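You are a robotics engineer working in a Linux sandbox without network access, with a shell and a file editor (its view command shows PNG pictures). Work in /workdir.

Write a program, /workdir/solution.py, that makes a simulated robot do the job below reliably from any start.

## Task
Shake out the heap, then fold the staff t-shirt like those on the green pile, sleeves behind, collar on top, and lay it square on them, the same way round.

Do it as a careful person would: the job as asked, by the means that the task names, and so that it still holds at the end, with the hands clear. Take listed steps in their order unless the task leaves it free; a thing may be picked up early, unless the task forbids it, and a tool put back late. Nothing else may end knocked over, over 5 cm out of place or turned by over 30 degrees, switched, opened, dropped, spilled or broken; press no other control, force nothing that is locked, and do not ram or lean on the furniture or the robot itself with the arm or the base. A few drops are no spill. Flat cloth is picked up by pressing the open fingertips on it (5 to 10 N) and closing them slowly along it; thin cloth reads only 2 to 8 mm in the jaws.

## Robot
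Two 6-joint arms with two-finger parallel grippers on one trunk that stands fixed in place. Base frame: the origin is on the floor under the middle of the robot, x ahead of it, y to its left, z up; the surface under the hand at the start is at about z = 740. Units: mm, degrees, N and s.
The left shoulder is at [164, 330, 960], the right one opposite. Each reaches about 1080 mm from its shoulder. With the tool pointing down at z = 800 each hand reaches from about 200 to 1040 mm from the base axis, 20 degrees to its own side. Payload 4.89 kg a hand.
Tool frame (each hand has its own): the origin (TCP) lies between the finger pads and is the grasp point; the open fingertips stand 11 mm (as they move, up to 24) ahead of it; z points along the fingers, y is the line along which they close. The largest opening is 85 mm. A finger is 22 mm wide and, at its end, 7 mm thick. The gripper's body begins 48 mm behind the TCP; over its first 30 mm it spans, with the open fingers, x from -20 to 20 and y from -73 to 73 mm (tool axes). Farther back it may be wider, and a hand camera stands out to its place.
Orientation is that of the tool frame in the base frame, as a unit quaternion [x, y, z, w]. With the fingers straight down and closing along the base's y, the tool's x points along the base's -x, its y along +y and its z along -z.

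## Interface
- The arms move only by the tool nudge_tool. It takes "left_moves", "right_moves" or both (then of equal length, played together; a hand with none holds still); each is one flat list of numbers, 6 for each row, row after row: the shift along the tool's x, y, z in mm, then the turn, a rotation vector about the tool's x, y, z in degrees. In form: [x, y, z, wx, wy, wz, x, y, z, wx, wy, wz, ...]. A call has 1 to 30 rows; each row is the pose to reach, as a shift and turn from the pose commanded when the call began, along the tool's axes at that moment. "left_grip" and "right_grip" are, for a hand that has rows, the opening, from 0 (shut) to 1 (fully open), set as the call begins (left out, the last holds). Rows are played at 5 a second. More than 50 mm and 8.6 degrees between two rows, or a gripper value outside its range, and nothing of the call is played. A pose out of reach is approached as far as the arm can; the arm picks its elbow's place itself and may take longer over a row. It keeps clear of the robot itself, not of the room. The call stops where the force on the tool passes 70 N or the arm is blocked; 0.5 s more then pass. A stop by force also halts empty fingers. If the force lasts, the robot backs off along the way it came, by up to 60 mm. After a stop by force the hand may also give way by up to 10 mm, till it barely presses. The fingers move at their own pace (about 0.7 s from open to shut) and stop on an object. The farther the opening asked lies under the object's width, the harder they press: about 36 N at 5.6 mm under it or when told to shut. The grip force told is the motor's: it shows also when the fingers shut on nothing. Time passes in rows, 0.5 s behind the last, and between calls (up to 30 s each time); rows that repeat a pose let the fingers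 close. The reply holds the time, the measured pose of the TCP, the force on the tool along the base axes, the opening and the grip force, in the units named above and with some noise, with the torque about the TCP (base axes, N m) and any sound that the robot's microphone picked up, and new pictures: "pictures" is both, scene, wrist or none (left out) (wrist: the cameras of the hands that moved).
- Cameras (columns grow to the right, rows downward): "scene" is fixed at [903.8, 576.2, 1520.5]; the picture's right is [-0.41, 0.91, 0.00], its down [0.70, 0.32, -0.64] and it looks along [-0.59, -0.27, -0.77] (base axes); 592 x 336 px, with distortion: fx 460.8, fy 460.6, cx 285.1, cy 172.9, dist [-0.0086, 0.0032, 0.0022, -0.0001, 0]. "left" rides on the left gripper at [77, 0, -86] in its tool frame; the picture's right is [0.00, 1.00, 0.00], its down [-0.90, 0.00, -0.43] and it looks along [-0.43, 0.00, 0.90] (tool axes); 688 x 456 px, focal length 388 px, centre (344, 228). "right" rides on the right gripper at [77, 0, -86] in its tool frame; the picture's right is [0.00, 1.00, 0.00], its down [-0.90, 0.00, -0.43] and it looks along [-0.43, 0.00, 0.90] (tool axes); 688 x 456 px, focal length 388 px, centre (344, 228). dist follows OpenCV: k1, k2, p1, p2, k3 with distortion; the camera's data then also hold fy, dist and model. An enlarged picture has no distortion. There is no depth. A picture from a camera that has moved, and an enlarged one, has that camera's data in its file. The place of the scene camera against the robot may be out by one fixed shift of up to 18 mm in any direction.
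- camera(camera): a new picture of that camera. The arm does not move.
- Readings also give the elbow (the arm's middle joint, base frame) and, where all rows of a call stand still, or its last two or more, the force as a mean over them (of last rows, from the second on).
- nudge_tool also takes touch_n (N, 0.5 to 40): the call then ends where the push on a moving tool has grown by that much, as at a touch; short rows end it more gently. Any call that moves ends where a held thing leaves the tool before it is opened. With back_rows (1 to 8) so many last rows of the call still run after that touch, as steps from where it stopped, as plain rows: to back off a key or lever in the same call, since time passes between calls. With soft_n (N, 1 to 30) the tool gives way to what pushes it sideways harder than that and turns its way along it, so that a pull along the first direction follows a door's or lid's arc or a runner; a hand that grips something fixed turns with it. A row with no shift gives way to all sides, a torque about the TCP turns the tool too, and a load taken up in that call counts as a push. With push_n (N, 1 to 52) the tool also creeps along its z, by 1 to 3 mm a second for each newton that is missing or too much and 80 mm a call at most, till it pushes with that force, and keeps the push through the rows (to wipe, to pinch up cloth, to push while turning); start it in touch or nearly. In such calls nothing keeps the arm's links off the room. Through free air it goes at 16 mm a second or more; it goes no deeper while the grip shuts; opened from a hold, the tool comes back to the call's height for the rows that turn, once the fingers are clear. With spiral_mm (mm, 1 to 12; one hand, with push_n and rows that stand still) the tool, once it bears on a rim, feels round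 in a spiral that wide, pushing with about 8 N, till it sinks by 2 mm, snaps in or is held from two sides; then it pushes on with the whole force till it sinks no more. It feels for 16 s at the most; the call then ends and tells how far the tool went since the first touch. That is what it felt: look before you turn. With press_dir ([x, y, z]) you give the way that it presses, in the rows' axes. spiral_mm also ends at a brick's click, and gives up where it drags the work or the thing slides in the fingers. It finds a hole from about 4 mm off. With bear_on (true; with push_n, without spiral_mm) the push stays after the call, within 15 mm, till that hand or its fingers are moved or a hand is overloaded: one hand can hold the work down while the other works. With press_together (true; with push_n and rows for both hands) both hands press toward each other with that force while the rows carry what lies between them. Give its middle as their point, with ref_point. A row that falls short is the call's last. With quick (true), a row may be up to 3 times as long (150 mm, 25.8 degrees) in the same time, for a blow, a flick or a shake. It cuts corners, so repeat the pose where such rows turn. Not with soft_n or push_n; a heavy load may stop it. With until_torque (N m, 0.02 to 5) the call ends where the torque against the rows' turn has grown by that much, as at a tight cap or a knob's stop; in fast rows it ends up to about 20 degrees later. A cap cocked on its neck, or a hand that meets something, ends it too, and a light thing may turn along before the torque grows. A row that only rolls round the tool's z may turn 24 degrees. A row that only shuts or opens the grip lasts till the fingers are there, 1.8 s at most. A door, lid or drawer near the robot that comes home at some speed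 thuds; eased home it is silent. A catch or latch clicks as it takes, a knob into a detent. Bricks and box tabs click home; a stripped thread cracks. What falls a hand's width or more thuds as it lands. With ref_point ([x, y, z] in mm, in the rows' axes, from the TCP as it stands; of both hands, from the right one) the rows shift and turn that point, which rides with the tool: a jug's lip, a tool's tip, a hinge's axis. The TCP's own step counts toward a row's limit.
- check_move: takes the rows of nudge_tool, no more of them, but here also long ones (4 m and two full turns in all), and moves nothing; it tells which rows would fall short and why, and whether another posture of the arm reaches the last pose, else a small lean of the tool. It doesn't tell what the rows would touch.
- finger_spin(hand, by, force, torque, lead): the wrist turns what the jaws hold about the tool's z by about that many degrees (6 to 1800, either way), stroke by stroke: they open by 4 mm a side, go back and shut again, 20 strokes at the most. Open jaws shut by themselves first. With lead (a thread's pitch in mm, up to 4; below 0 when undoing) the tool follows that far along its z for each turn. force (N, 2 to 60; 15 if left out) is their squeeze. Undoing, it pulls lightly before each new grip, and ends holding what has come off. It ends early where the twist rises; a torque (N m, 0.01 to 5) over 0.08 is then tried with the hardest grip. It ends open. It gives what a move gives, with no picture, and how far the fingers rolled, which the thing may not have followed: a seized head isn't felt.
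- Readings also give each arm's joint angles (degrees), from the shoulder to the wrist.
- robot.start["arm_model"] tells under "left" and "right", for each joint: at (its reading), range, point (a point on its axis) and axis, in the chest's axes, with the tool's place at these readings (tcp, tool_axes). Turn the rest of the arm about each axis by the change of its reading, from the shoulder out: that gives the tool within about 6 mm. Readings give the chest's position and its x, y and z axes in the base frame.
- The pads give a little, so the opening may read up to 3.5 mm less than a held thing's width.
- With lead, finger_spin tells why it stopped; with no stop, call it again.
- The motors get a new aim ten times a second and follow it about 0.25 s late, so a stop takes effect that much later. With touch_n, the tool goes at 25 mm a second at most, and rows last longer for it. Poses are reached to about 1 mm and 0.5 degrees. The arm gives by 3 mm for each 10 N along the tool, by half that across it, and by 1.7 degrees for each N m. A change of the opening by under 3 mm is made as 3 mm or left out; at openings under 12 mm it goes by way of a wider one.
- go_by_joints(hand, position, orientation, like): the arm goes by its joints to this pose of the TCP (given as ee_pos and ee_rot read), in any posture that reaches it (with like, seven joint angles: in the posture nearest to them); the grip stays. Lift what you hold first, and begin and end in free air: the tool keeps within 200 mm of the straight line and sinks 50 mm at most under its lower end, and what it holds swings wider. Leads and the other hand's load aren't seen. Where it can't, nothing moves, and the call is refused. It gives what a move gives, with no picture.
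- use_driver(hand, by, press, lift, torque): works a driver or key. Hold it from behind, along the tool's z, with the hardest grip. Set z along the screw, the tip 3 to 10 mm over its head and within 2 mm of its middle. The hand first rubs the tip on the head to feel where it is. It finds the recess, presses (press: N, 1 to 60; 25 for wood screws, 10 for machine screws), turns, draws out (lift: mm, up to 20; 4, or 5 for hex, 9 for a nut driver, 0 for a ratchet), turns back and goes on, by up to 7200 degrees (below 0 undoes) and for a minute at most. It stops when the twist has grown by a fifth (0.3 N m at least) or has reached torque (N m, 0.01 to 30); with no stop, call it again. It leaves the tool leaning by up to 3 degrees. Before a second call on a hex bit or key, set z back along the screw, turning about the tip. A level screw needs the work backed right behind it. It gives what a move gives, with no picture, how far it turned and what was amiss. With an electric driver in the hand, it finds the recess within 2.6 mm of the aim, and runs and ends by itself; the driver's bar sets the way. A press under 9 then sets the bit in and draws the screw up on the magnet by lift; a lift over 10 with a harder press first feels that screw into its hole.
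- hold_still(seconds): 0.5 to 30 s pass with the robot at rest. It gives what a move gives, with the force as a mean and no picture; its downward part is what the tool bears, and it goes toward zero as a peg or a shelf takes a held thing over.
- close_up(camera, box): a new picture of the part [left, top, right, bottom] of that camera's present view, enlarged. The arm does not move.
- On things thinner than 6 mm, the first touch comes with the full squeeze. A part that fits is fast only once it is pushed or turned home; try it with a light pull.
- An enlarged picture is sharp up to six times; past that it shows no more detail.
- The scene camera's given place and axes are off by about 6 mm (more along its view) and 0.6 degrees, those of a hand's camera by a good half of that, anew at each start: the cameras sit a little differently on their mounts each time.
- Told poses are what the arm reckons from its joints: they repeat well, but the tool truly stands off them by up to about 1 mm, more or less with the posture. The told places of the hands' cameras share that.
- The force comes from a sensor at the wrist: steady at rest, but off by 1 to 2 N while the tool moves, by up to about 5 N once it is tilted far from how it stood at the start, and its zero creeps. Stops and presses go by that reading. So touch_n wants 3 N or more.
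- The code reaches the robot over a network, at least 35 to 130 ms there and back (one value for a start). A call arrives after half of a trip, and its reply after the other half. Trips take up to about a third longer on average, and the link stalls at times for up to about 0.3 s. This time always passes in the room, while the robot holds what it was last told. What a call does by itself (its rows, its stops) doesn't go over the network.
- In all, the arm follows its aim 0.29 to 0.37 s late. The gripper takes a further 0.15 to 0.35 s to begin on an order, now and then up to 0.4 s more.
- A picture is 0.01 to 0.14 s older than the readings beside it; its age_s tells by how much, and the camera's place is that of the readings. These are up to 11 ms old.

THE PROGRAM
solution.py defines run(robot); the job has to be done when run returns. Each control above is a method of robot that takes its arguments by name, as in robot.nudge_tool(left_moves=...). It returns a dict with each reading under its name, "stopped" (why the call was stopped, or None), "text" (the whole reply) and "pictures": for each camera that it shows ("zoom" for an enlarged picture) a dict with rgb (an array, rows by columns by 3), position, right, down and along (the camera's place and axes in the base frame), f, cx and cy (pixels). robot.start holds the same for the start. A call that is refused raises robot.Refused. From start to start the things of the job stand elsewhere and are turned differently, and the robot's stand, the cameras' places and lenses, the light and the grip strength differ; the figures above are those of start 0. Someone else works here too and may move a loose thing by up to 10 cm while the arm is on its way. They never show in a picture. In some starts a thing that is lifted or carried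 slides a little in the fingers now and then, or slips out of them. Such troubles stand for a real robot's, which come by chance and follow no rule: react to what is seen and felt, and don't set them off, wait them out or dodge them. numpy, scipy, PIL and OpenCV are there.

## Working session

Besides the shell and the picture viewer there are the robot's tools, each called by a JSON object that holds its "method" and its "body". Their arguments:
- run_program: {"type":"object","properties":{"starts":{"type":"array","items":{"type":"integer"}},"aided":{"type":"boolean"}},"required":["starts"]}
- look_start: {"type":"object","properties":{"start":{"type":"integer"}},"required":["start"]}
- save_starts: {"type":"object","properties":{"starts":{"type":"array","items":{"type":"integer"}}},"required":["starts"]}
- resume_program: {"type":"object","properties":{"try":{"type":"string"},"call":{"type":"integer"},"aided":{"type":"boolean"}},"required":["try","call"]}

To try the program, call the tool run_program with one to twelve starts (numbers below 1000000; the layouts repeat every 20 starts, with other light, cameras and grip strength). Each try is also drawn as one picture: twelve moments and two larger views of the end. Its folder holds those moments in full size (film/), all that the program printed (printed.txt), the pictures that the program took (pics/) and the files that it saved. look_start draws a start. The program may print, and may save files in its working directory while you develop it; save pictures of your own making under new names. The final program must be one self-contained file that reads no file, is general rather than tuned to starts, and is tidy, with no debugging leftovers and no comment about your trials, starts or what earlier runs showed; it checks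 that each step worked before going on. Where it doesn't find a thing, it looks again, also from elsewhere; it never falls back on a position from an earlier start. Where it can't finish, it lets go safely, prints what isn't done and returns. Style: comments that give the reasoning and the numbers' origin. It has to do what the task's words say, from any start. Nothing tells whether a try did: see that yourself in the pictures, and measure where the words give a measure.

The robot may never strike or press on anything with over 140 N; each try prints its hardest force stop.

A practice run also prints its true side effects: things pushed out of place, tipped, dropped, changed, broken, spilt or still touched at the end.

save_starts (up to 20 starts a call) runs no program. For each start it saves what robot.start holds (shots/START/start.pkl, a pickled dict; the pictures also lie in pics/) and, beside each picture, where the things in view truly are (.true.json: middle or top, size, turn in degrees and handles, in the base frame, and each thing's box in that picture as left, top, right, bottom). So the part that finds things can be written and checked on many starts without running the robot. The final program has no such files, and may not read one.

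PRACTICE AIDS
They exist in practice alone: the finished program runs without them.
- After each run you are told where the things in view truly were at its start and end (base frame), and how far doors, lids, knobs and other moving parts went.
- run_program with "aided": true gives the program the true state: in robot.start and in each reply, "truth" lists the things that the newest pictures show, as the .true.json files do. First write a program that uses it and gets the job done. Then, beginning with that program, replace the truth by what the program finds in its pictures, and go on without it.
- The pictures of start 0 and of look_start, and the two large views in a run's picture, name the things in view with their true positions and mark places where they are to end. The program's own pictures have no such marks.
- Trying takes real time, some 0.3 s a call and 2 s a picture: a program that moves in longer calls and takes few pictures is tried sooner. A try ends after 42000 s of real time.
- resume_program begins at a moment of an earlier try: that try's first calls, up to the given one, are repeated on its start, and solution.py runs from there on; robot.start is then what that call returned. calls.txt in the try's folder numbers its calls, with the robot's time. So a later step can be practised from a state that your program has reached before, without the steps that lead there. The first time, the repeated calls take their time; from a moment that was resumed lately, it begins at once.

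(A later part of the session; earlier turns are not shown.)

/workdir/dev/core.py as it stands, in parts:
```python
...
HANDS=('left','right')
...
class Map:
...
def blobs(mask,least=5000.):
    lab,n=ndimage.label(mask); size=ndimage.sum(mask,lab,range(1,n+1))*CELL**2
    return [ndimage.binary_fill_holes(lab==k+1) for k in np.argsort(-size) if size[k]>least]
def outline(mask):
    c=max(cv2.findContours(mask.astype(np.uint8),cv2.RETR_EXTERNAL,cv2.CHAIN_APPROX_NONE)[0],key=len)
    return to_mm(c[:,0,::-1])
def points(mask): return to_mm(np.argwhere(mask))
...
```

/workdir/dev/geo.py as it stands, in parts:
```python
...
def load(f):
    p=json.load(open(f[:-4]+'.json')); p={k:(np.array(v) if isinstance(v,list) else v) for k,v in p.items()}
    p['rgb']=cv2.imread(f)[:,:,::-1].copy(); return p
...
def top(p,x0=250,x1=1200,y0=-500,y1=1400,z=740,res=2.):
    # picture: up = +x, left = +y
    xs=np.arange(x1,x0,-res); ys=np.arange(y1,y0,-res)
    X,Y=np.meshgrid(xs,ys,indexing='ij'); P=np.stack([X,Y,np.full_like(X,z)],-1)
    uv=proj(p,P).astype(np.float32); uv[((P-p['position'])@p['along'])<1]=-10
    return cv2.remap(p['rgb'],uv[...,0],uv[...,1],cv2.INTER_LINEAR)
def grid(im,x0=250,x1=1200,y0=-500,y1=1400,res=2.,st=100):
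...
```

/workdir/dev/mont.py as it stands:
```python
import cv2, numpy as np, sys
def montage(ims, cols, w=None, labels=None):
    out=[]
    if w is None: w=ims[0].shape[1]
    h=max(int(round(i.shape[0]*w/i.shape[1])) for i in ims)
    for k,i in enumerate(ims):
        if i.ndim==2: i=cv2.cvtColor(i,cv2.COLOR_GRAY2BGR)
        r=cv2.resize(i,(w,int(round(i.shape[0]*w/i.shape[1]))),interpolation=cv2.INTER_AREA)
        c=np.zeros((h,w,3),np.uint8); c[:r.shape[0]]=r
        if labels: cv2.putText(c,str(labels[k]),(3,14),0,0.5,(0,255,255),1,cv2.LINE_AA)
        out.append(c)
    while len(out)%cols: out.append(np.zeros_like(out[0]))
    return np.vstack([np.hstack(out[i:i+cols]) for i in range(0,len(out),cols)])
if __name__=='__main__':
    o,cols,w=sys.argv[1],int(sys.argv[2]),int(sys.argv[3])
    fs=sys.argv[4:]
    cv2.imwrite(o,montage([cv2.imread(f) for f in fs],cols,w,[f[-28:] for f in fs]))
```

View /tmp/a.jpg

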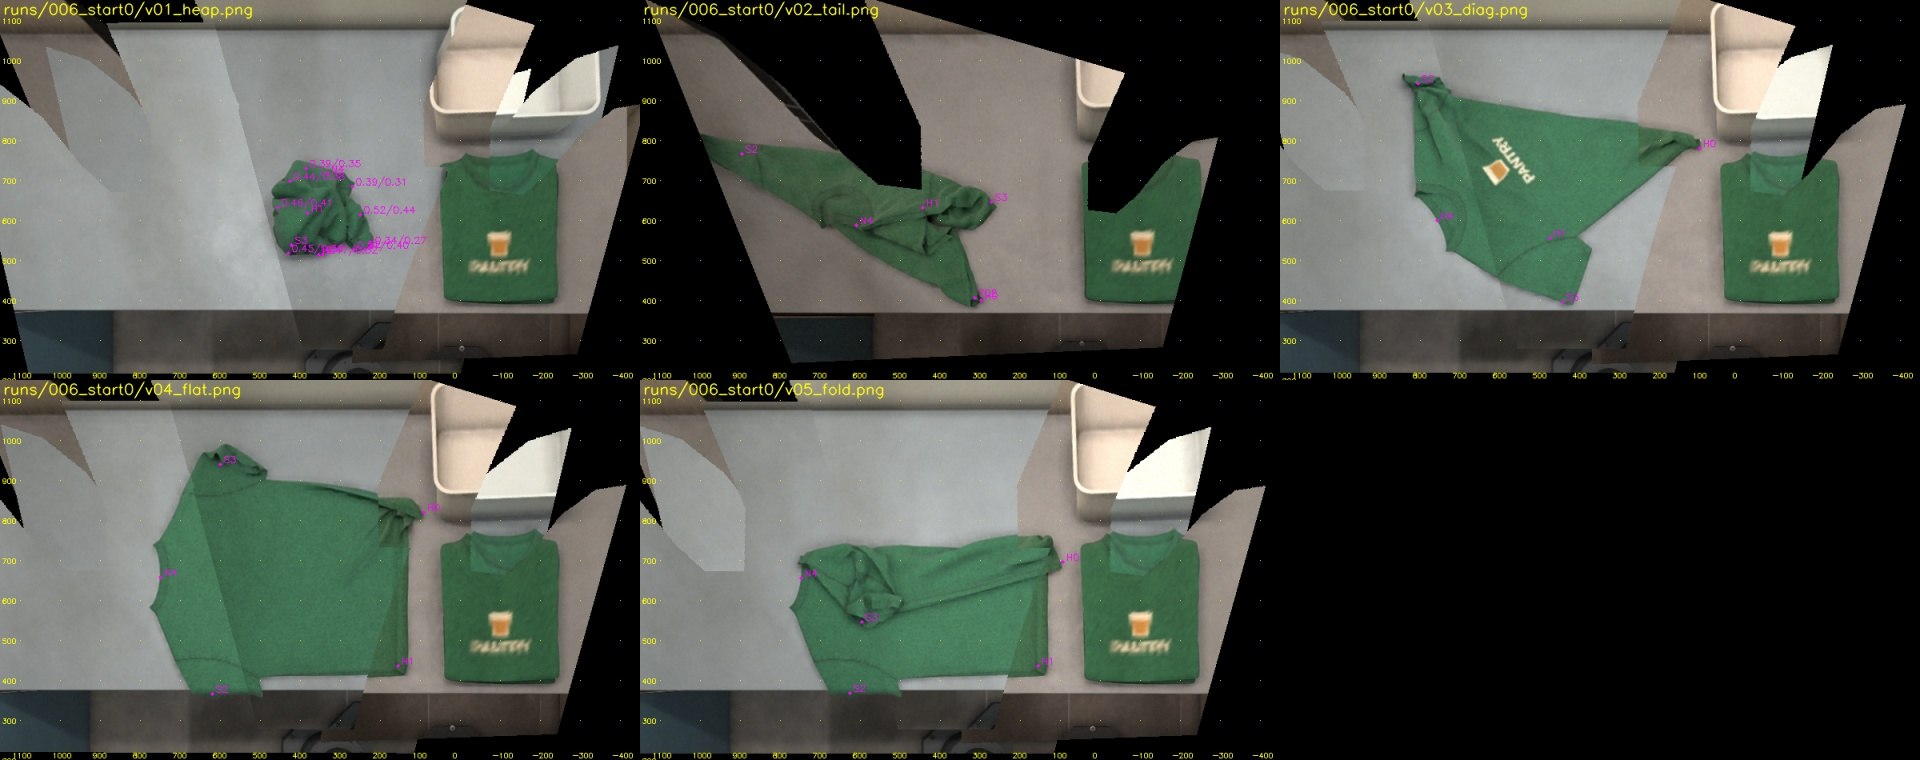

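```bash
cd /workdir/dev; grep dark ../runs/006_start12/log.txt | awk '{printf "%s %.0f; ",$2,$3}'; grep -E "truth|side" ../runs/006_start0/log.txt | cut -c1-230 | tail -6; python3 - <<'E'
from geo import *
from mont import montage
import pickle
L=pickle.load(open('../runs/006_start0/log.pkl','rb'))
ims=[]
for tag in ('diag','flat','fold'):
    p=[e for e in L if e[0]==tag][-1][2]
    kw=dict(x0=330,x1=1030,y0=50,y1=850,res=1.25)
    ims.append(grid(top(p,z=743,**kw),**kw)[:,:,::-1])
cv2.imwrite('/tmp/b.jpg',montage(ims,3))
ims=[];lab=[]
import glob
for s in (1,2,4,5,6,7,9,14):
    for f in sorted(glob.glob(f'../runs/006_start{s}/v*.png')):
        ims.append(cv2.imread(f)[70:440,40:560]); lab.append(f'{s}')
cv2.imwrite('/tmp/a.jpg',montage(ims,6,330,lab))
E
```

```text
right 6; right 5; right 6; right 6; right 6; right 5; right 5; right 7; right 5; right 5; right 6; right 6; right 5; right 5; right 7; right 5; right 6; right 5; right 5; right 5; right 6;    truth {'own_corners': [[315.0, 103.0, 1237.0], [393.0, 407.0, 917.0], [321.0, 817.0, 1236.0], [349.0, 343.0, 754.0]], 'neck': [361.0, 690.0, 897.0], 'lies_open': 0.17, 'top_z': 1259.0}
   truth {'own_corners': [[779.0, 101.0, 754.0], [555.0, 476.0, 742.0], [942.0, 806.0, 745.0], [395.0, 444.0, 751.0]], 'neck': [599.0, 757.0, 742.0], 'lies_open': 0.63, 'top_z': 775.0}
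   side 3 0 501.19436139385107
   truth {'own_corners': [[321.0, 95.0, 1414.0], [334.0, 78.0, 988.0], [309.0, 454.0, 750.0], [306.0, 617.0, 1416.0]], 'neck': [323.0, 676.0, 1042.0], 'lies_open': 0.11, 'top_z': 1420.0}
   truth {'own_corners': [[819.0, 91.0, 752.0], [436.0, 155.0, 757.0], [365.0, 620.0, 677.0], [940.0, 599.0, 778.0]], 'neck': [657.0, 750.0, 742.0], 'lies_open': 0.88, 'top_z': 778.0}
   truth {'own_corners': [[695.0, 93.0, 749.0], [436.0, 155.0, 757.0], [368.0, 625.0, 674.0], [546.0, 595.0, 782.0]], 'neck': [656.0, 747.0, 742.0], 'lies_open': 0.61, 'top_z': 786.0}
```

View /tmp/b.jpg

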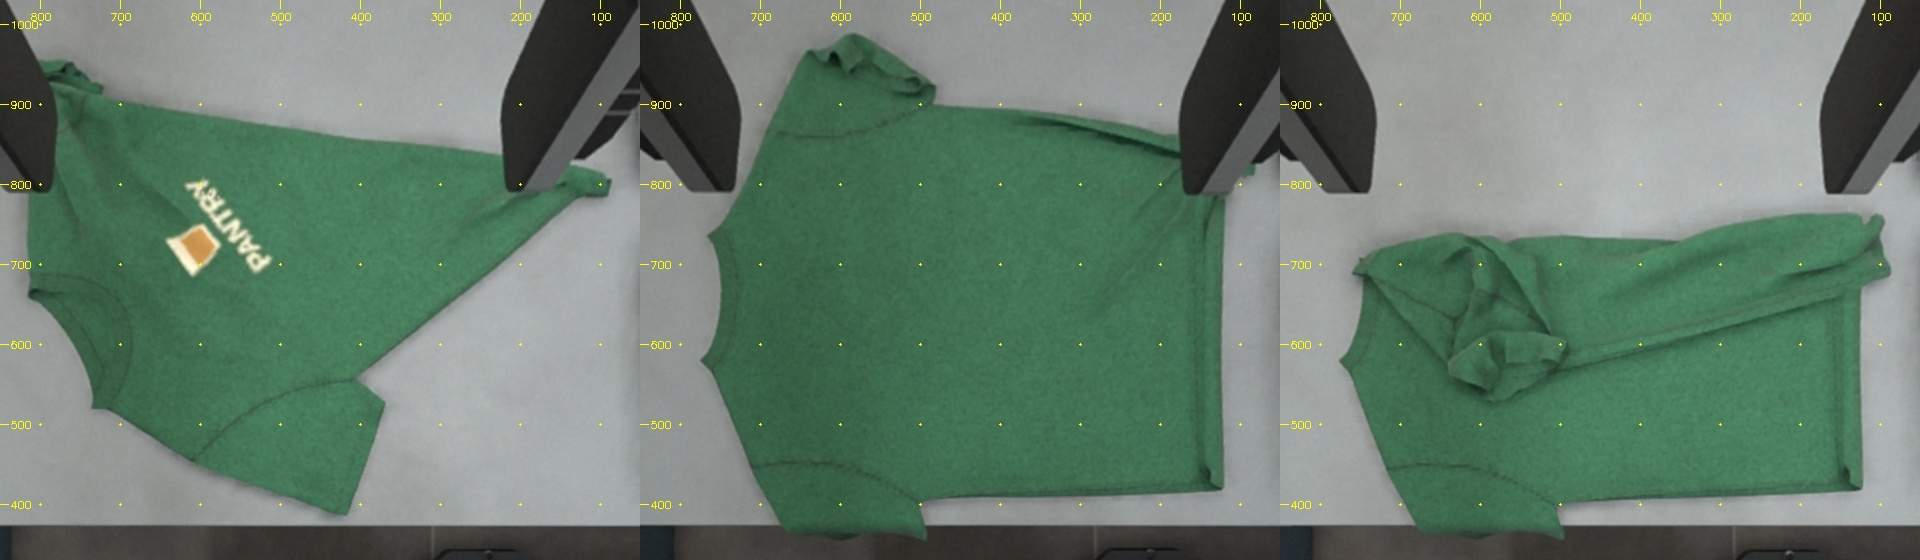

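View /tmp/a.jpg

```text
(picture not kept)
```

{"method": "save_starts", "body": {"starts": [20,21,22,23,24,25,26,27,28,29,30,31,32,33,34,35,36,37,38,39]}}

```text
shots/20: start.pkl, pics/000_scene.true.json, pics/000_right.true.json, pics/000_left.true.json
shots/21: start.pkl, pics/000_scene.true.json, pics/000_right.true.json, pics/000_left.true.json
shots/22: start.pkl, pics/000_scene.true.json, pics/000_right.true.json, pics/000_left.true.json
shots/23: start.pkl, pics/000_scene.true.json, pics/000_right.true.json, pics/000_left.true.json
shots/24: start.pkl, pics/000_scene.true.json, pics/000_right.true.json, pics/000_left.true.json
shots/25: start.pkl, pics/000_scene.true.json, pics/000_right.true.json, pics/000_left.true.json
shots/26: start.pkl, pics/000_scene.true.json, pics/000_right.true.json, pics/000_left.true.json
shots/27: start.pkl, pics/000_scene.true.json, pics/000_right.true.json, pics/000_left.true.json
shots/28: start.pkl, pics/000_scene.true.json, pics/000_right.true.json, pics/000_left.true.json
shots/29: start.pkl, pics/000_scene.true.json, pics/000_right.true.json, pics/000_left.true.json
shots/30: start.pkl, pics/000_scene.true.json, pics/000_right.true.json, pics/000_left.true.json
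shots/31: start.pkl, pics/000_scene.true.json, pics/000_right.true.json, pics/000_left.true.json
shots/32: start.pkl, pics/000_scene.true.json, pics/000_right.true.json, pics/000_left.true.json
shots/33: start.pkl, pics/000_scene.true.json, pics/000_right.true.json, pics/000_left.true.json
shots/34: start.pkl, pics/000_scene.true.json, pics/000_right.true.json, pics/000_left.true.json
shots/35: start.pkl, pics/000_scene.true.json, pics/000_right.true.json, pics/000_left.true.json
shots/36: start.pkl, pics/000_scene.true.json, pics/000_right.true.json, pics/000_left.true.json
shots/37: start.pkl, pics/000_scene.true.json, pics/000_right.true.json, pics/000_left.true.json
shots/38: start.pkl, pics/000_scene.true.json, pics/000_right.true.json, pics/000_left.true.json
shots/39: start.pkl, pics/000_scene.true.json, pics/000_right.true.json, pics/000_left.true.json
```

{"method": "save_starts", "body": {"starts": [40,41,42,43,44,45,46,47,48,49,50,51,52,53,54,55,56,57,58,59]}}

```text
shots/40: start.pkl, pics/000_scene.true.json, pics/000_right.true.json, pics/000_left.true.json
shots/41: start.pkl, pics/000_scene.true.json, pics/000_right.true.json, pics/000_left.true.json
shots/42: start.pkl, pics/000_scene.true.json, pics/000_right.true.json, pics/000_left.true.json
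shots/43: start.pkl, pics/000_scene.true.json, pics/000_right.true.json, pics/000_left.true.json
shots/44: start.pkl, pics/000_scene.true.json, pics/000_right.true.json, pics/000_left.true.json
shots/45: start.pkl, pics/000_scene.true.json, pics/000_right.true.json, pics/000_left.true.json
shots/46: start.pkl, pics/000_scene.true.json, pics/000_right.true.json, pics/000_left.true.json
shots/47: start.pkl, pics/000_scene.true.json, pics/000_right.true.json, pics/000_left.true.json
shots/48: start.pkl, pics/000_scene.true.json, pics/000_right.true.json, pics/000_left.true.json
shots/49: start.pkl, pics/000_scene.true.json, pics/000_right.true.json, pics/000_left.true.json
shots/50: start.pkl, pics/000_scene.true.json, pics/000_right.true.json, pics/000_left.true.json
shots/51: start.pkl, pics/000_scene.true.json, pics/000_right.true.json, pics/000_left.true.json
shots/52: start.pkl, pics/000_scene.true.json, pics/000_right.true.json, pics/000_left.true.json
shots/53: start.pkl, pics/000_scene.true.json, pics/000_right.true.json, pics/000_left.true.json
shots/54: start.pkl, pics/000_scene.true.json, pics/000_right.true.json, pics/000_left.true.json
shots/55: start.pkl, pics/000_scene.true.json, pics/000_right.true.json, pics/000_left.true.json
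shots/56: start.pkl, pics/000_scene.true.json, pics/000_right.true.json, pics/000_left.true.json
shots/57: start.pkl, pics/000_scene.true.json, pics/000_right.true.json, pics/000_left.true.json
shots/58: start.pkl, pics/000_scene.true.json, pics/000_right.true.json, pics/000_left.true.json
shots/59: start.pkl, pics/000_scene.true.json, pics/000_right.true.json, pics/000_left.true.json
```

```bash
cd /workdir/dev; python3 - <<'E'
from core import *
from mont import montage
import json
ims=[];lab=[]
for i in range(60):
    s=pickle.load(open(f'../shots/{i}/start.pkl','rb'))
    for c in HANDS:
        ims.append(s['pictures'][c]['rgb'][:,:,::-1]); lab.append(f'{i}{c[0]}')
    t=json.load(open(f'../shots/{i}/pics/000_right.true.json'))['things']
    if i>=20: print(i,[o['centre'][:2] for o in t if 'folded' in o['name']][:1],end=' ')
cv2.imwrite('/tmp/a.jpg',montage(ims[40:],10,160,lab[40:]))
L=pickle.load(open('../runs/006_start1/log.pkl','rb'))
cv2.imwrite('/tmp/b.jpg',montage([e[2]['rgb'][:,:,::-1] for e in L if e[0]=='room'],4,400))
L=pickle.load(open('../runs/006_start0/log.pkl','rb'))
for tag in ('diag','flat'):
  for e in [e for e in L if e[0]==tag and e[1]=='left']:
    m=Map([e[2]],742); b=[b for b in blobs(m.green) if points(b).mean(0)[1]>150][0]
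    print(tag,cv2.approxPolyDP(outline(b).astype(np.float32),3.5,True)[:,0].astype(int).tolist())
E
```

```text
20 [[585.0, -94.0]] 21 [[634.0, -147.0]] 22 [[589.0, -164.0]] 23 [[585.0, -94.0]] 24 [[542.0, -116.0]] 25 [[572.0, -94.0]] 26 [[685.0, -125.0]] 27 [[491.0, -224.0]] 28 [[592.0, -142.0]] 29 [[523.0, -141.0]] 30 [[582.0, -100.0]] 31 [[530.0, -134.0]] 32 [[585.0, -107.0]] 33 [[675.0, -89.0]] 34 [[578.0, 34.0]] 35 [[480.0, -131.0]] 36 [[591.0, -111.0]] 37 [[579.0, -103.0]] 38 [[632.0, -124.0]] 39 [[527.0, -170.0]] 40 [[585.0, -94.0]] 41 [[634.0, -147.0]] 42 [] 43 [[585.0, -94.0]] 44 [[542.0, -116.0]] 45 [[572.0, -94.0]] 46 [[685.0, -124.0]] 47 [[491.0, -224.0]] 48 [[592.0, -142.0]] 49 [[523.0, -141.0]] 50 [[582.0, -100.0]] 51 [[530.0, -134.0]] 52 [[585.0, -107.0]] 53 [[675.0, -89.0]] 54 [[578.0, 34.0]] 55 [[480.0, -131.0]] 56 [[591.0, -111.0]] 57 [[579.0, -103.0]] 58 [[632.0, -124.0]] 59 [[527.0, -170.0]] diag [[802, 82], [816, 88], [822, 108], [836, 218], [740, 294], [672, 370], [672, 470], [834, 474], [850, 464], [866, 462], [906, 698], [914, 718], [924, 722], [956, 758], [958, 840], [916, 810], [722, 812], [688, 806], [662, 810], [634, 778], [590, 748], [548, 732], [524, 732], [516, 702], [448, 590], [390, 428], [392, 412], [530, 368], [560, 402], [708, 216], [782, 134], [792, 110], [790, 88]]
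diag [[388, 420], [520, 372], [528, 372], [560, 406], [730, 194], [734, 252], [838, 254], [848, 308], [858, 432], [902, 696], [912, 722], [888, 714], [732, 718], [728, 816], [660, 812], [638, 784], [600, 756], [562, 738], [524, 734], [514, 702], [448, 598]]
flat [[368, 670], [360, 652], [362, 634], [354, 620], [362, 608], [366, 538], [356, 498], [370, 494], [402, 502], [410, 480], [416, 186], [422, 122], [440, 118], [552, 126], [710, 124], [782, 118], [796, 104], [810, 110], [818, 80], [856, 94], [862, 146], [746, 240], [674, 318], [672, 420], [832, 424], [892, 396], [900, 484], [924, 482], [934, 490], [988, 574], [986, 588], [970, 606], [966, 638], [884, 684], [796, 720], [752, 746], [738, 762], [694, 748], [642, 748], [608, 756], [582, 772], [554, 752], [440, 708]]
flat [[420, 126], [446, 122], [522, 126], [728, 122], [732, 202], [862, 206], [872, 234], [888, 334], [898, 480], [902, 486], [918, 482], [932, 494], [986, 578], [984, 596], [968, 612], [966, 640], [914, 670], [886, 662], [734, 666], [730, 760], [690, 748], [642, 748], [602, 758], [582, 772], [552, 752], [438, 708], [374, 674], [364, 662], [362, 648], [364, 626], [358, 592], [366, 570], [368, 540], [364, 508], [356, 494], [366, 492], [400, 504], [408, 488]]
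```

View /tmp/a.jpg

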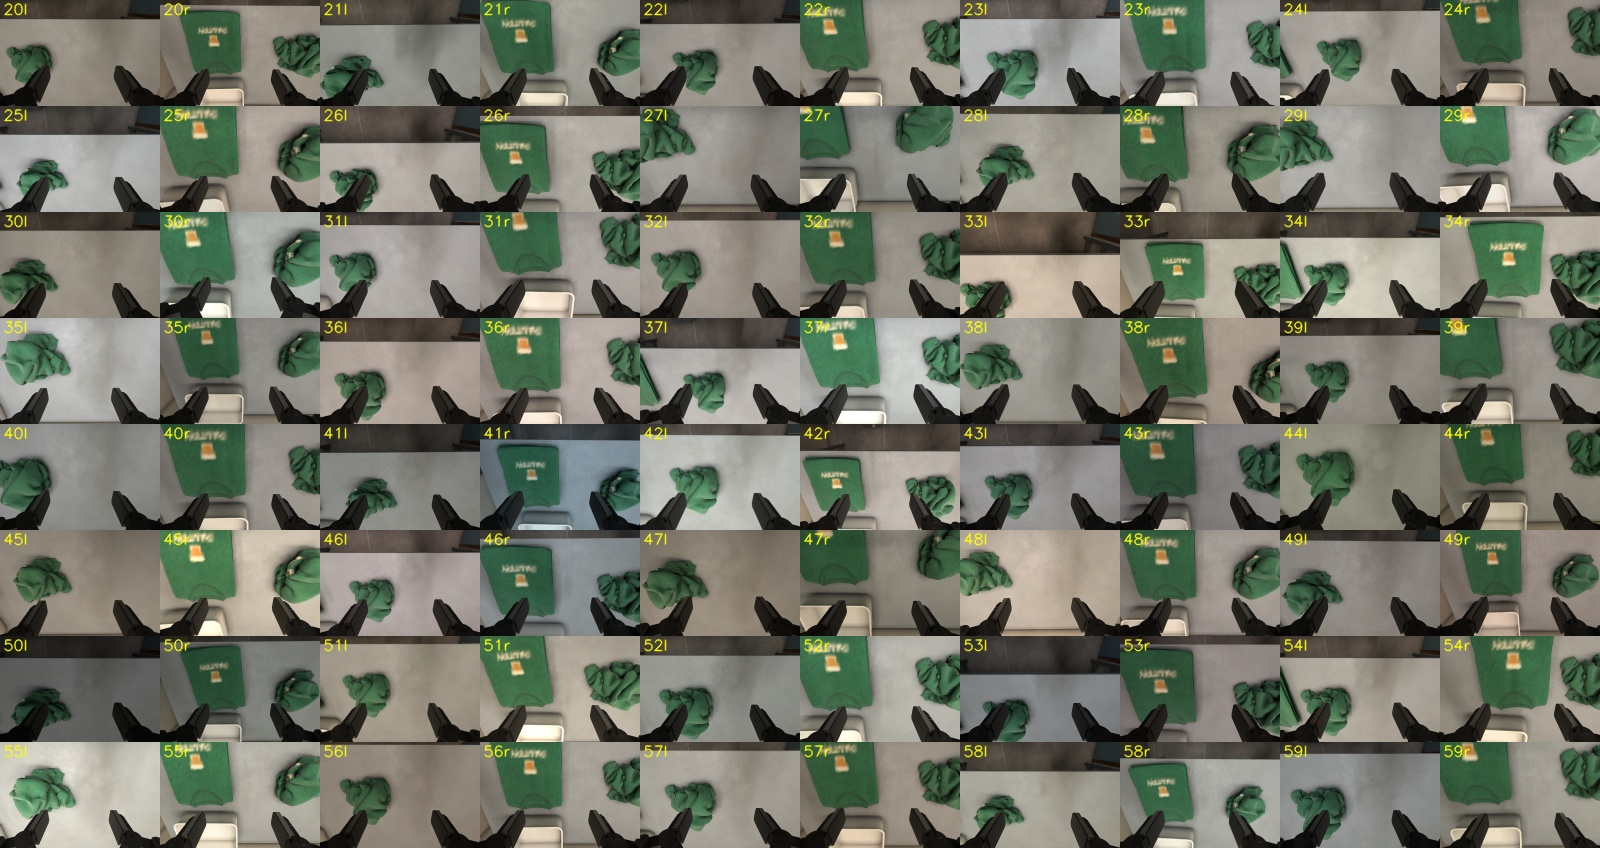

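View /tmp/b.jpg

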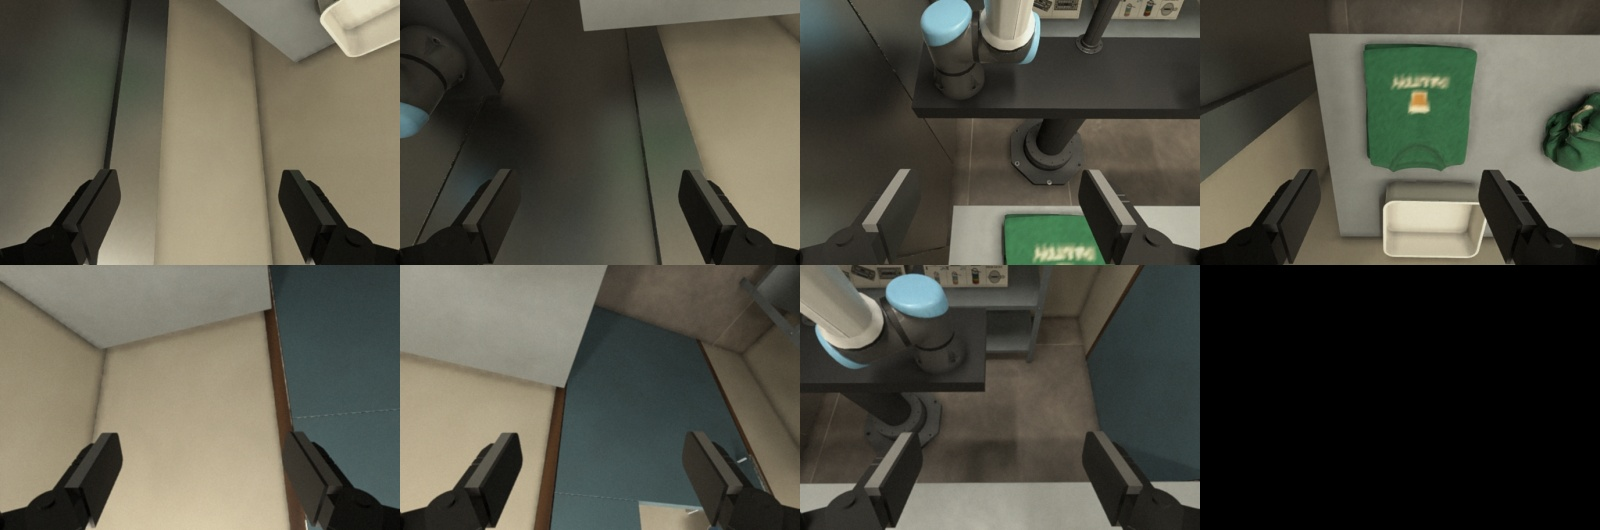

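```bash
cd /workdir; ls; ls runs | tail -30; cat dev/core.py
```

```text
dev
pics
runs
shots
solution.py
start0
002_start1
003_start0
004_start1
004_start14
004_start6
004_start7
005_start0
005_start1
005_start6
005_start7
006_start0
006_start1
006_start12
006_start14
006_start15
006_start18
006_start2
006_start4
006_start5
006_start6
006_start7
006_start9
import time, pickle, os
import numpy as np, cv2
from scipy import ndimage, optimize
from scipy.spatial.transform import Rotation as Rot

HANDS=('left','right')
UP=np.array([0.,0.,1.])
TABLE=740.
BASE={'left':np.array([60.,420,960]),'right':np.array([60.,-420,960])}
SIDESTEP={'left':-134.,'right':134.}
def unit(v):
    v=np.asarray(v,float); return v/max(np.linalg.norm(v),1e-9)
def norm(v): return float(np.linalg.norm(v))
def bearing(v): return float(np.degrees(np.arctan2(v[1],v[0])))
def along(a): return np.array([np.cos(np.radians(a)),np.sin(np.radians(a))])
def at(xy,z): return np.array([xy[0],xy[1],z],float)
def wrap(a,period=360.): return (a+period/2)%period-period/2
def down(yaw=0.,pitch=0.,roll=0.):
    return Rot.from_euler('yxz',[180-pitch,roll,yaw],degrees=True)
def heading(h,p):
    d=np.asarray(p,float)[:2]-BASE[h][:2]
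    return bearing(d)-np.degrees(np.arcsin(SIDESTEP[h]/max(norm(d),200.)))
def extension(h,p,R):
    z=R.apply(UP); c=np.asarray(p,float)-242*z
    n=at(along(heading(h,c)+90),0)
    return norm(c-BASE[h]-SIDESTEP[h]*n-100*unit(np.cross(z,n)))
def leaned(h,p,yaw,limit=795.):
    axis=at(along(heading(h,p)-90),0)
    options=[Rot.from_rotvec(axis*t,degrees=True)*down(yaw) for t in range(0,100,2)]
    ext=np.array([extension(h,p,R) for R in options])
    return options[int(np.argmax(ext<=limit)) if ext.min()<=limit else int(np.argmin(ext))]
def tip_ahead(w): return 24-57+np.sqrt(57**2-(w/2-5.3)**2)

class Halted(Exception): pass

class Arms:
    def __init__(s,robot):
        s.robot=robot; s.last=robot.start; s.aim={h:s.pose(h) for h in HANDS}; s.t0=time.time(); s.log=[]; s.n=0
    def pose(s,h): return np.array(s.last[h+'_ee_pos'],float),Rot.from_quat(s.last[h+'_ee_rot'])
    def width(s,h): return s.last[h+'_grip_width']
    def force(s,h): return np.array(s.last[h+'_force'],float)
    def note(s,tag):
        l=s.last
        print(f"[{s.n} {tag}] t={l['t']:.1f} real={time.time()-s.t0:.0f}",*[f"{h[0]}:{np.round(l[h+'_ee_pos']).astype(int).tolist()} F{l[h+'_force']} w{l[h+'_grip_width']}" for h in HANDS],file=s.out,flush=True)
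        ex=[x for x in l['text'].split('\n') if not x.startswith(('left_','right_','chest','t:')) and 'joints allow' not in x]
        if ex: print('    ',ex,file=s.out,flush=True)
    def move(s,*legs,grip=None,tag='move',**options):
        """legs: dicts with left/right poses, and speed (mm/s) or rows"""
        hands=[h for h in HANDS if any(h in leg for leg in legs) or h in (grip or {})]
        now={h:s.aim[h] for h in hands}; rows=[]
        for leg in legs:
            goal={h:leg.get(h,now[h]) for h in hands}
            turn={h:(now[h][1].inv()*goal[h][1]).as_rotvec() for h in hands}
            speed=leg.get('speed',600.)
            n=max(max(norm(goal[h][0]-now[h][0])/(speed/5),np.degrees(norm(turn[h]))/(22. if speed>250 else 8.)) for h in hands)
            n=max(int(np.ceil(n)),leg.get('rows',1))
            rows+=[{h:(now[h][0]+(goal[h][0]-now[h][0])*k/n,now[h][1]*Rot.from_rotvec(turn[h]*k/n)) for h in hands} for k in range(1,n+1)]
            now=goal
        for first in range(0,len(rows),30):
            part=rows[first:first+30]; args=dict(options)
            for h in hands:
                p0,R0=s.aim[h]
                poses=[(np.maximum(r[h][0],[-1e9,-1e9,TABLE+10]),r[h][1]) for r in part]
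                args[h+'_moves']=[float(v) for p,R in poses for v in (*R0.inv().apply(p-p0),*(R0.inv()*R).as_rotvec(degrees=True))]
                if any(norm(b[0]-a[0])>49.9 or np.degrees((a[1].inv()*b[1]).magnitude())>8.5 for a,b in zip([s.aim[h]]+poses,poses)): args['quick']=True
                if grip and h in grip: args[h+'_grip']=float(grip[h])/85
            s.last=s.robot.nudge_tool(**args); s.n+=1
            short=bool(s.last['stopped']) or 'out of reach' in s.last['text']
            for h in hands: s.aim[h]=s.pose(h) if short or 'push_n' in args else part[-1][h]
            s.note(tag)
            if s.last['stopped']: return False
        return True
    def picture(s,c,tag=''):
        for _ in range(3):
            r=s.robot.camera(camera=c); s.n+=1; p=r['pictures'][c]
            if p['rgb'].mean()>30: break
            print('dark',c,p['rgb'].mean(),file=s.out)
        s.log.append((tag,c,p,r.get('truth'),s.n)); return p
    def save(s): pickle.dump(s.log,open('log.pkl','wb'))

# ---------------------------------------------------------------- seeing
CELL=2.
GX=np.arange(100,1250,CELL); GY=np.arange(-600,1300,CELL)
def to_mm(rc): return np.asarray(rc,float)*CELL+[GX[0],GY[0]]
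def to_cell(xy): return (np.asarray(xy,float)[...,:2]-[GX[0],GY[0]])/CELL
def project(pic,P):
    d=np.asarray(P,float)-pic['position']; z=np.maximum(d@pic['along'],1e-3)
    return np.stack([pic['cx']+pic['f']*(d@pic['right'])/z,pic['cy']+pic['f']*(d@pic['down'])/z],-1)
def clear_of_fingers(shape):
    m=np.ones(shape[:2],np.uint8)
    finger=np.array([(168,272),(220,272),(228,345),(185,456),(0,456),(0,408),(50,394),(95,358),(135,303)])
    cv2.fillPoly(m,[finger,finger*[-1,1]+[shape[1],0]],0)
    m[:2]=m[-2:]=0; m[:,:2]=m[:,-2:]=0
    return m
def top_view(pic,z):
    X,Y=np.meshgrid(GX,GY,indexing='ij')
    P=np.stack([X,Y,np.full_like(X,z)],-1)
    uv=np.clip(project(pic,P),-50,2000).astype(np.float32)
    rgb=cv2.remap(pic['rgb'].astype(np.float32),uv[...,0],uv[...,1],cv2.INTER_LINEAR)
    seen=cv2.remap(clear_of_fingers(pic['rgb'].shape),uv[...,0],uv[...,1],cv2.INTER_NEAREST)>0
    d=P-pic['position']; steep=-d[...,2]/np.linalg.norm(d,axis=-1)
    return rgb,seen*steep
def greenness(rgb):
    a=cv2.GaussianBlur(rgb,(0,0),0.8)
    return (a[...,1]-np.maximum(a[...,0],a[...,2]))/(a.sum(2)+10)
class Map:
    def __init__(s,pics,z=TABLE+3):
        views=[top_view(p,z) for p in pics]
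        best=np.argmax([w for _,w in views],0)
        s.rgb=np.take_along_axis(np.array([v for v,_ in views]),best[None,...,None],0)[0]
        s.seen=np.max([w for _,w in views],0)>0
        s.g=np.take_along_axis(np.array([greenness(v) for v,_ in views]),best[None],0)[0]*s.seen
        s.green=ndimage.binary_opening(s.g>0.055,iterations=1)
def blobs(mask,least=5000.):
    lab,n=ndimage.label(mask); size=ndimage.sum(mask,lab,range(1,n+1))*CELL**2
    return [ndimage.binary_fill_holes(lab==k+1) for k in np.argsort(-size) if size[k]>least]
def outline(mask):
    c=max(cv2.findContours(mask.astype(np.uint8),cv2.RETR_EXTERNAL,cv2.CHAIN_APPROX_NONE)[0],key=len)
    return to_mm(c[:,0,::-1])
def points(mask): return to_mm(np.argwhere(mask))
def near_edge(pics):
    found=[]
    for p in pics:
        rgb,w=top_view(p,TABLE); v=np.log(cv2.blur(rgb.sum(2),(9,1))+10)
        step=(v[4:]-v[:-4])*(w[4:]>0)*(w[:-4]>0)*(greenness(rgb)[4:]<.04)
        step[GX[2:-2]>650]=0
        for j in range(0,len(GY),5):
            i=int(np.argmax(ndimage.uniform_filter1d(step[:,j],3)))
            if step[i,j]>0.3: found.append(GX[i+2])
    found=np.array(found); mode=found[np.argmax([(abs(found-f)<8).sum() for f in found])]
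    return float(found[abs(found-mode)<12].mean())
def corners(mask,radius=45.,most=0.38):
    """(tip, inward unit vector, share of the disc covered)"""
    line=outline(mask); r=int(radius/CELL); yy,xx=np.mgrid[-r:r+1,-r:r+1]; disc=(xx**2+yy**2<=r*r).astype(np.float32)
    share=cv2.filter2D(mask.astype(np.float32),-1,disc/disc.sum())
    c=np.round(to_cell(line)).astype(int); v=share[c[:,0],c[:,1]]; P=points(mask); out=[]
    for k in np.argsort(v):
        if v[k]>most: break
        if all(norm(line[k]-o[0])>radius for o in out):
            out.append((line[k],unit(P[np.linalg.norm(P-line[k],axis=1)<radius].mean(0)-line[k]),float(v[k])))
    return out
def show(m,marks=(),box=(200,1150,-450,1150),lines=()):
    im=np.clip(m.rgb*m.seen[...,None],0,255).astype(np.uint8)[:,:,::-1].copy()
    for l,col in lines: cv2.polylines(im,[np.round(to_cell(l)[:,::-1]*8).astype(np.int32)],True,col,1,cv2.LINE_AA,3)
    a=to_cell([box[0],box[2]]).astype(int); b=to_cell([box[1],box[3]]).astype(int)
    im=im[a[0]:b[0],a[1]:b[1]][::-1,::-1].copy()
    px=lambda p:(int((box[3]-p[1])/CELL),int((box[1]-p[0])/CELL))
    for x in range(-(-box[0]//100)*100,box[1],100):
        cv2.putText(im,str(x),(2,px((x,0))[1]+4),0,.3,(0,255,255))
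        for y in range(-(-box[2]//100)*100,box[3],100): cv2.circle(im,px((x,y)),0,(0,255,255),-1)
    for y in range(-(-box[2]//100)*100,box[3],100): cv2.putText(im,str(y),(px((0,y))[0]-10,im.shape[0]-3),0,.3,(0,255,255))
    for p,t in marks: cv2.circle(im,px(p),2,(255,0,255),-1); cv2.putText(im,str(t),(px(p)[0]+4,px(p)[1]-2),0,.4,(255,0,255))
    return im
def roughness(m,mask,p,radius=45.):
    v=np.log(cv2.GaussianBlur(m.rgb[...,1],(0,0),0.8)+5); g=np.hypot(*np.gradient(v))
    inner=ndimage.binary_erosion(mask,iterations=3); P=np.argwhere(inner); P=P[np.linalg.norm(to_mm(P)-p,axis=1)<radius]
    return float(np.mean(g[P[:,0],P[:,1]])) if len(P) else 1.
def footprint(pics,z=TABLE+5):
    views=[top_view(p,z) for p in pics]
    ok=np.all([(greenness(v)>0.055)|(w==0) for v,w in views],0)
    return ok
YAW0={'left':30.,'right':45.}
def pinch_pose(h,xy,close_along,slack=45):
    """yaw, pitch for a pinch that closes along the given bearing"""
    best=None
    for off in range(-slack,slack+1,5):
        yaw=wrap(close_along-90+off-YAW0[h],180)+YAW0[h]
        for pitch in sorted(range(-30,31,2),key=abs):
            R=down(yaw,pitch); e=extension(h,at(xy,TABLE+3)-22*R.apply(UP),R)
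            cost=abs(pitch)+0.5*abs(off)+10*max(0,e-797)
            if best is None or cost<best[0]: best=(cost,yaw,pitch)
            if e<=797: break
    return best[1:]
```

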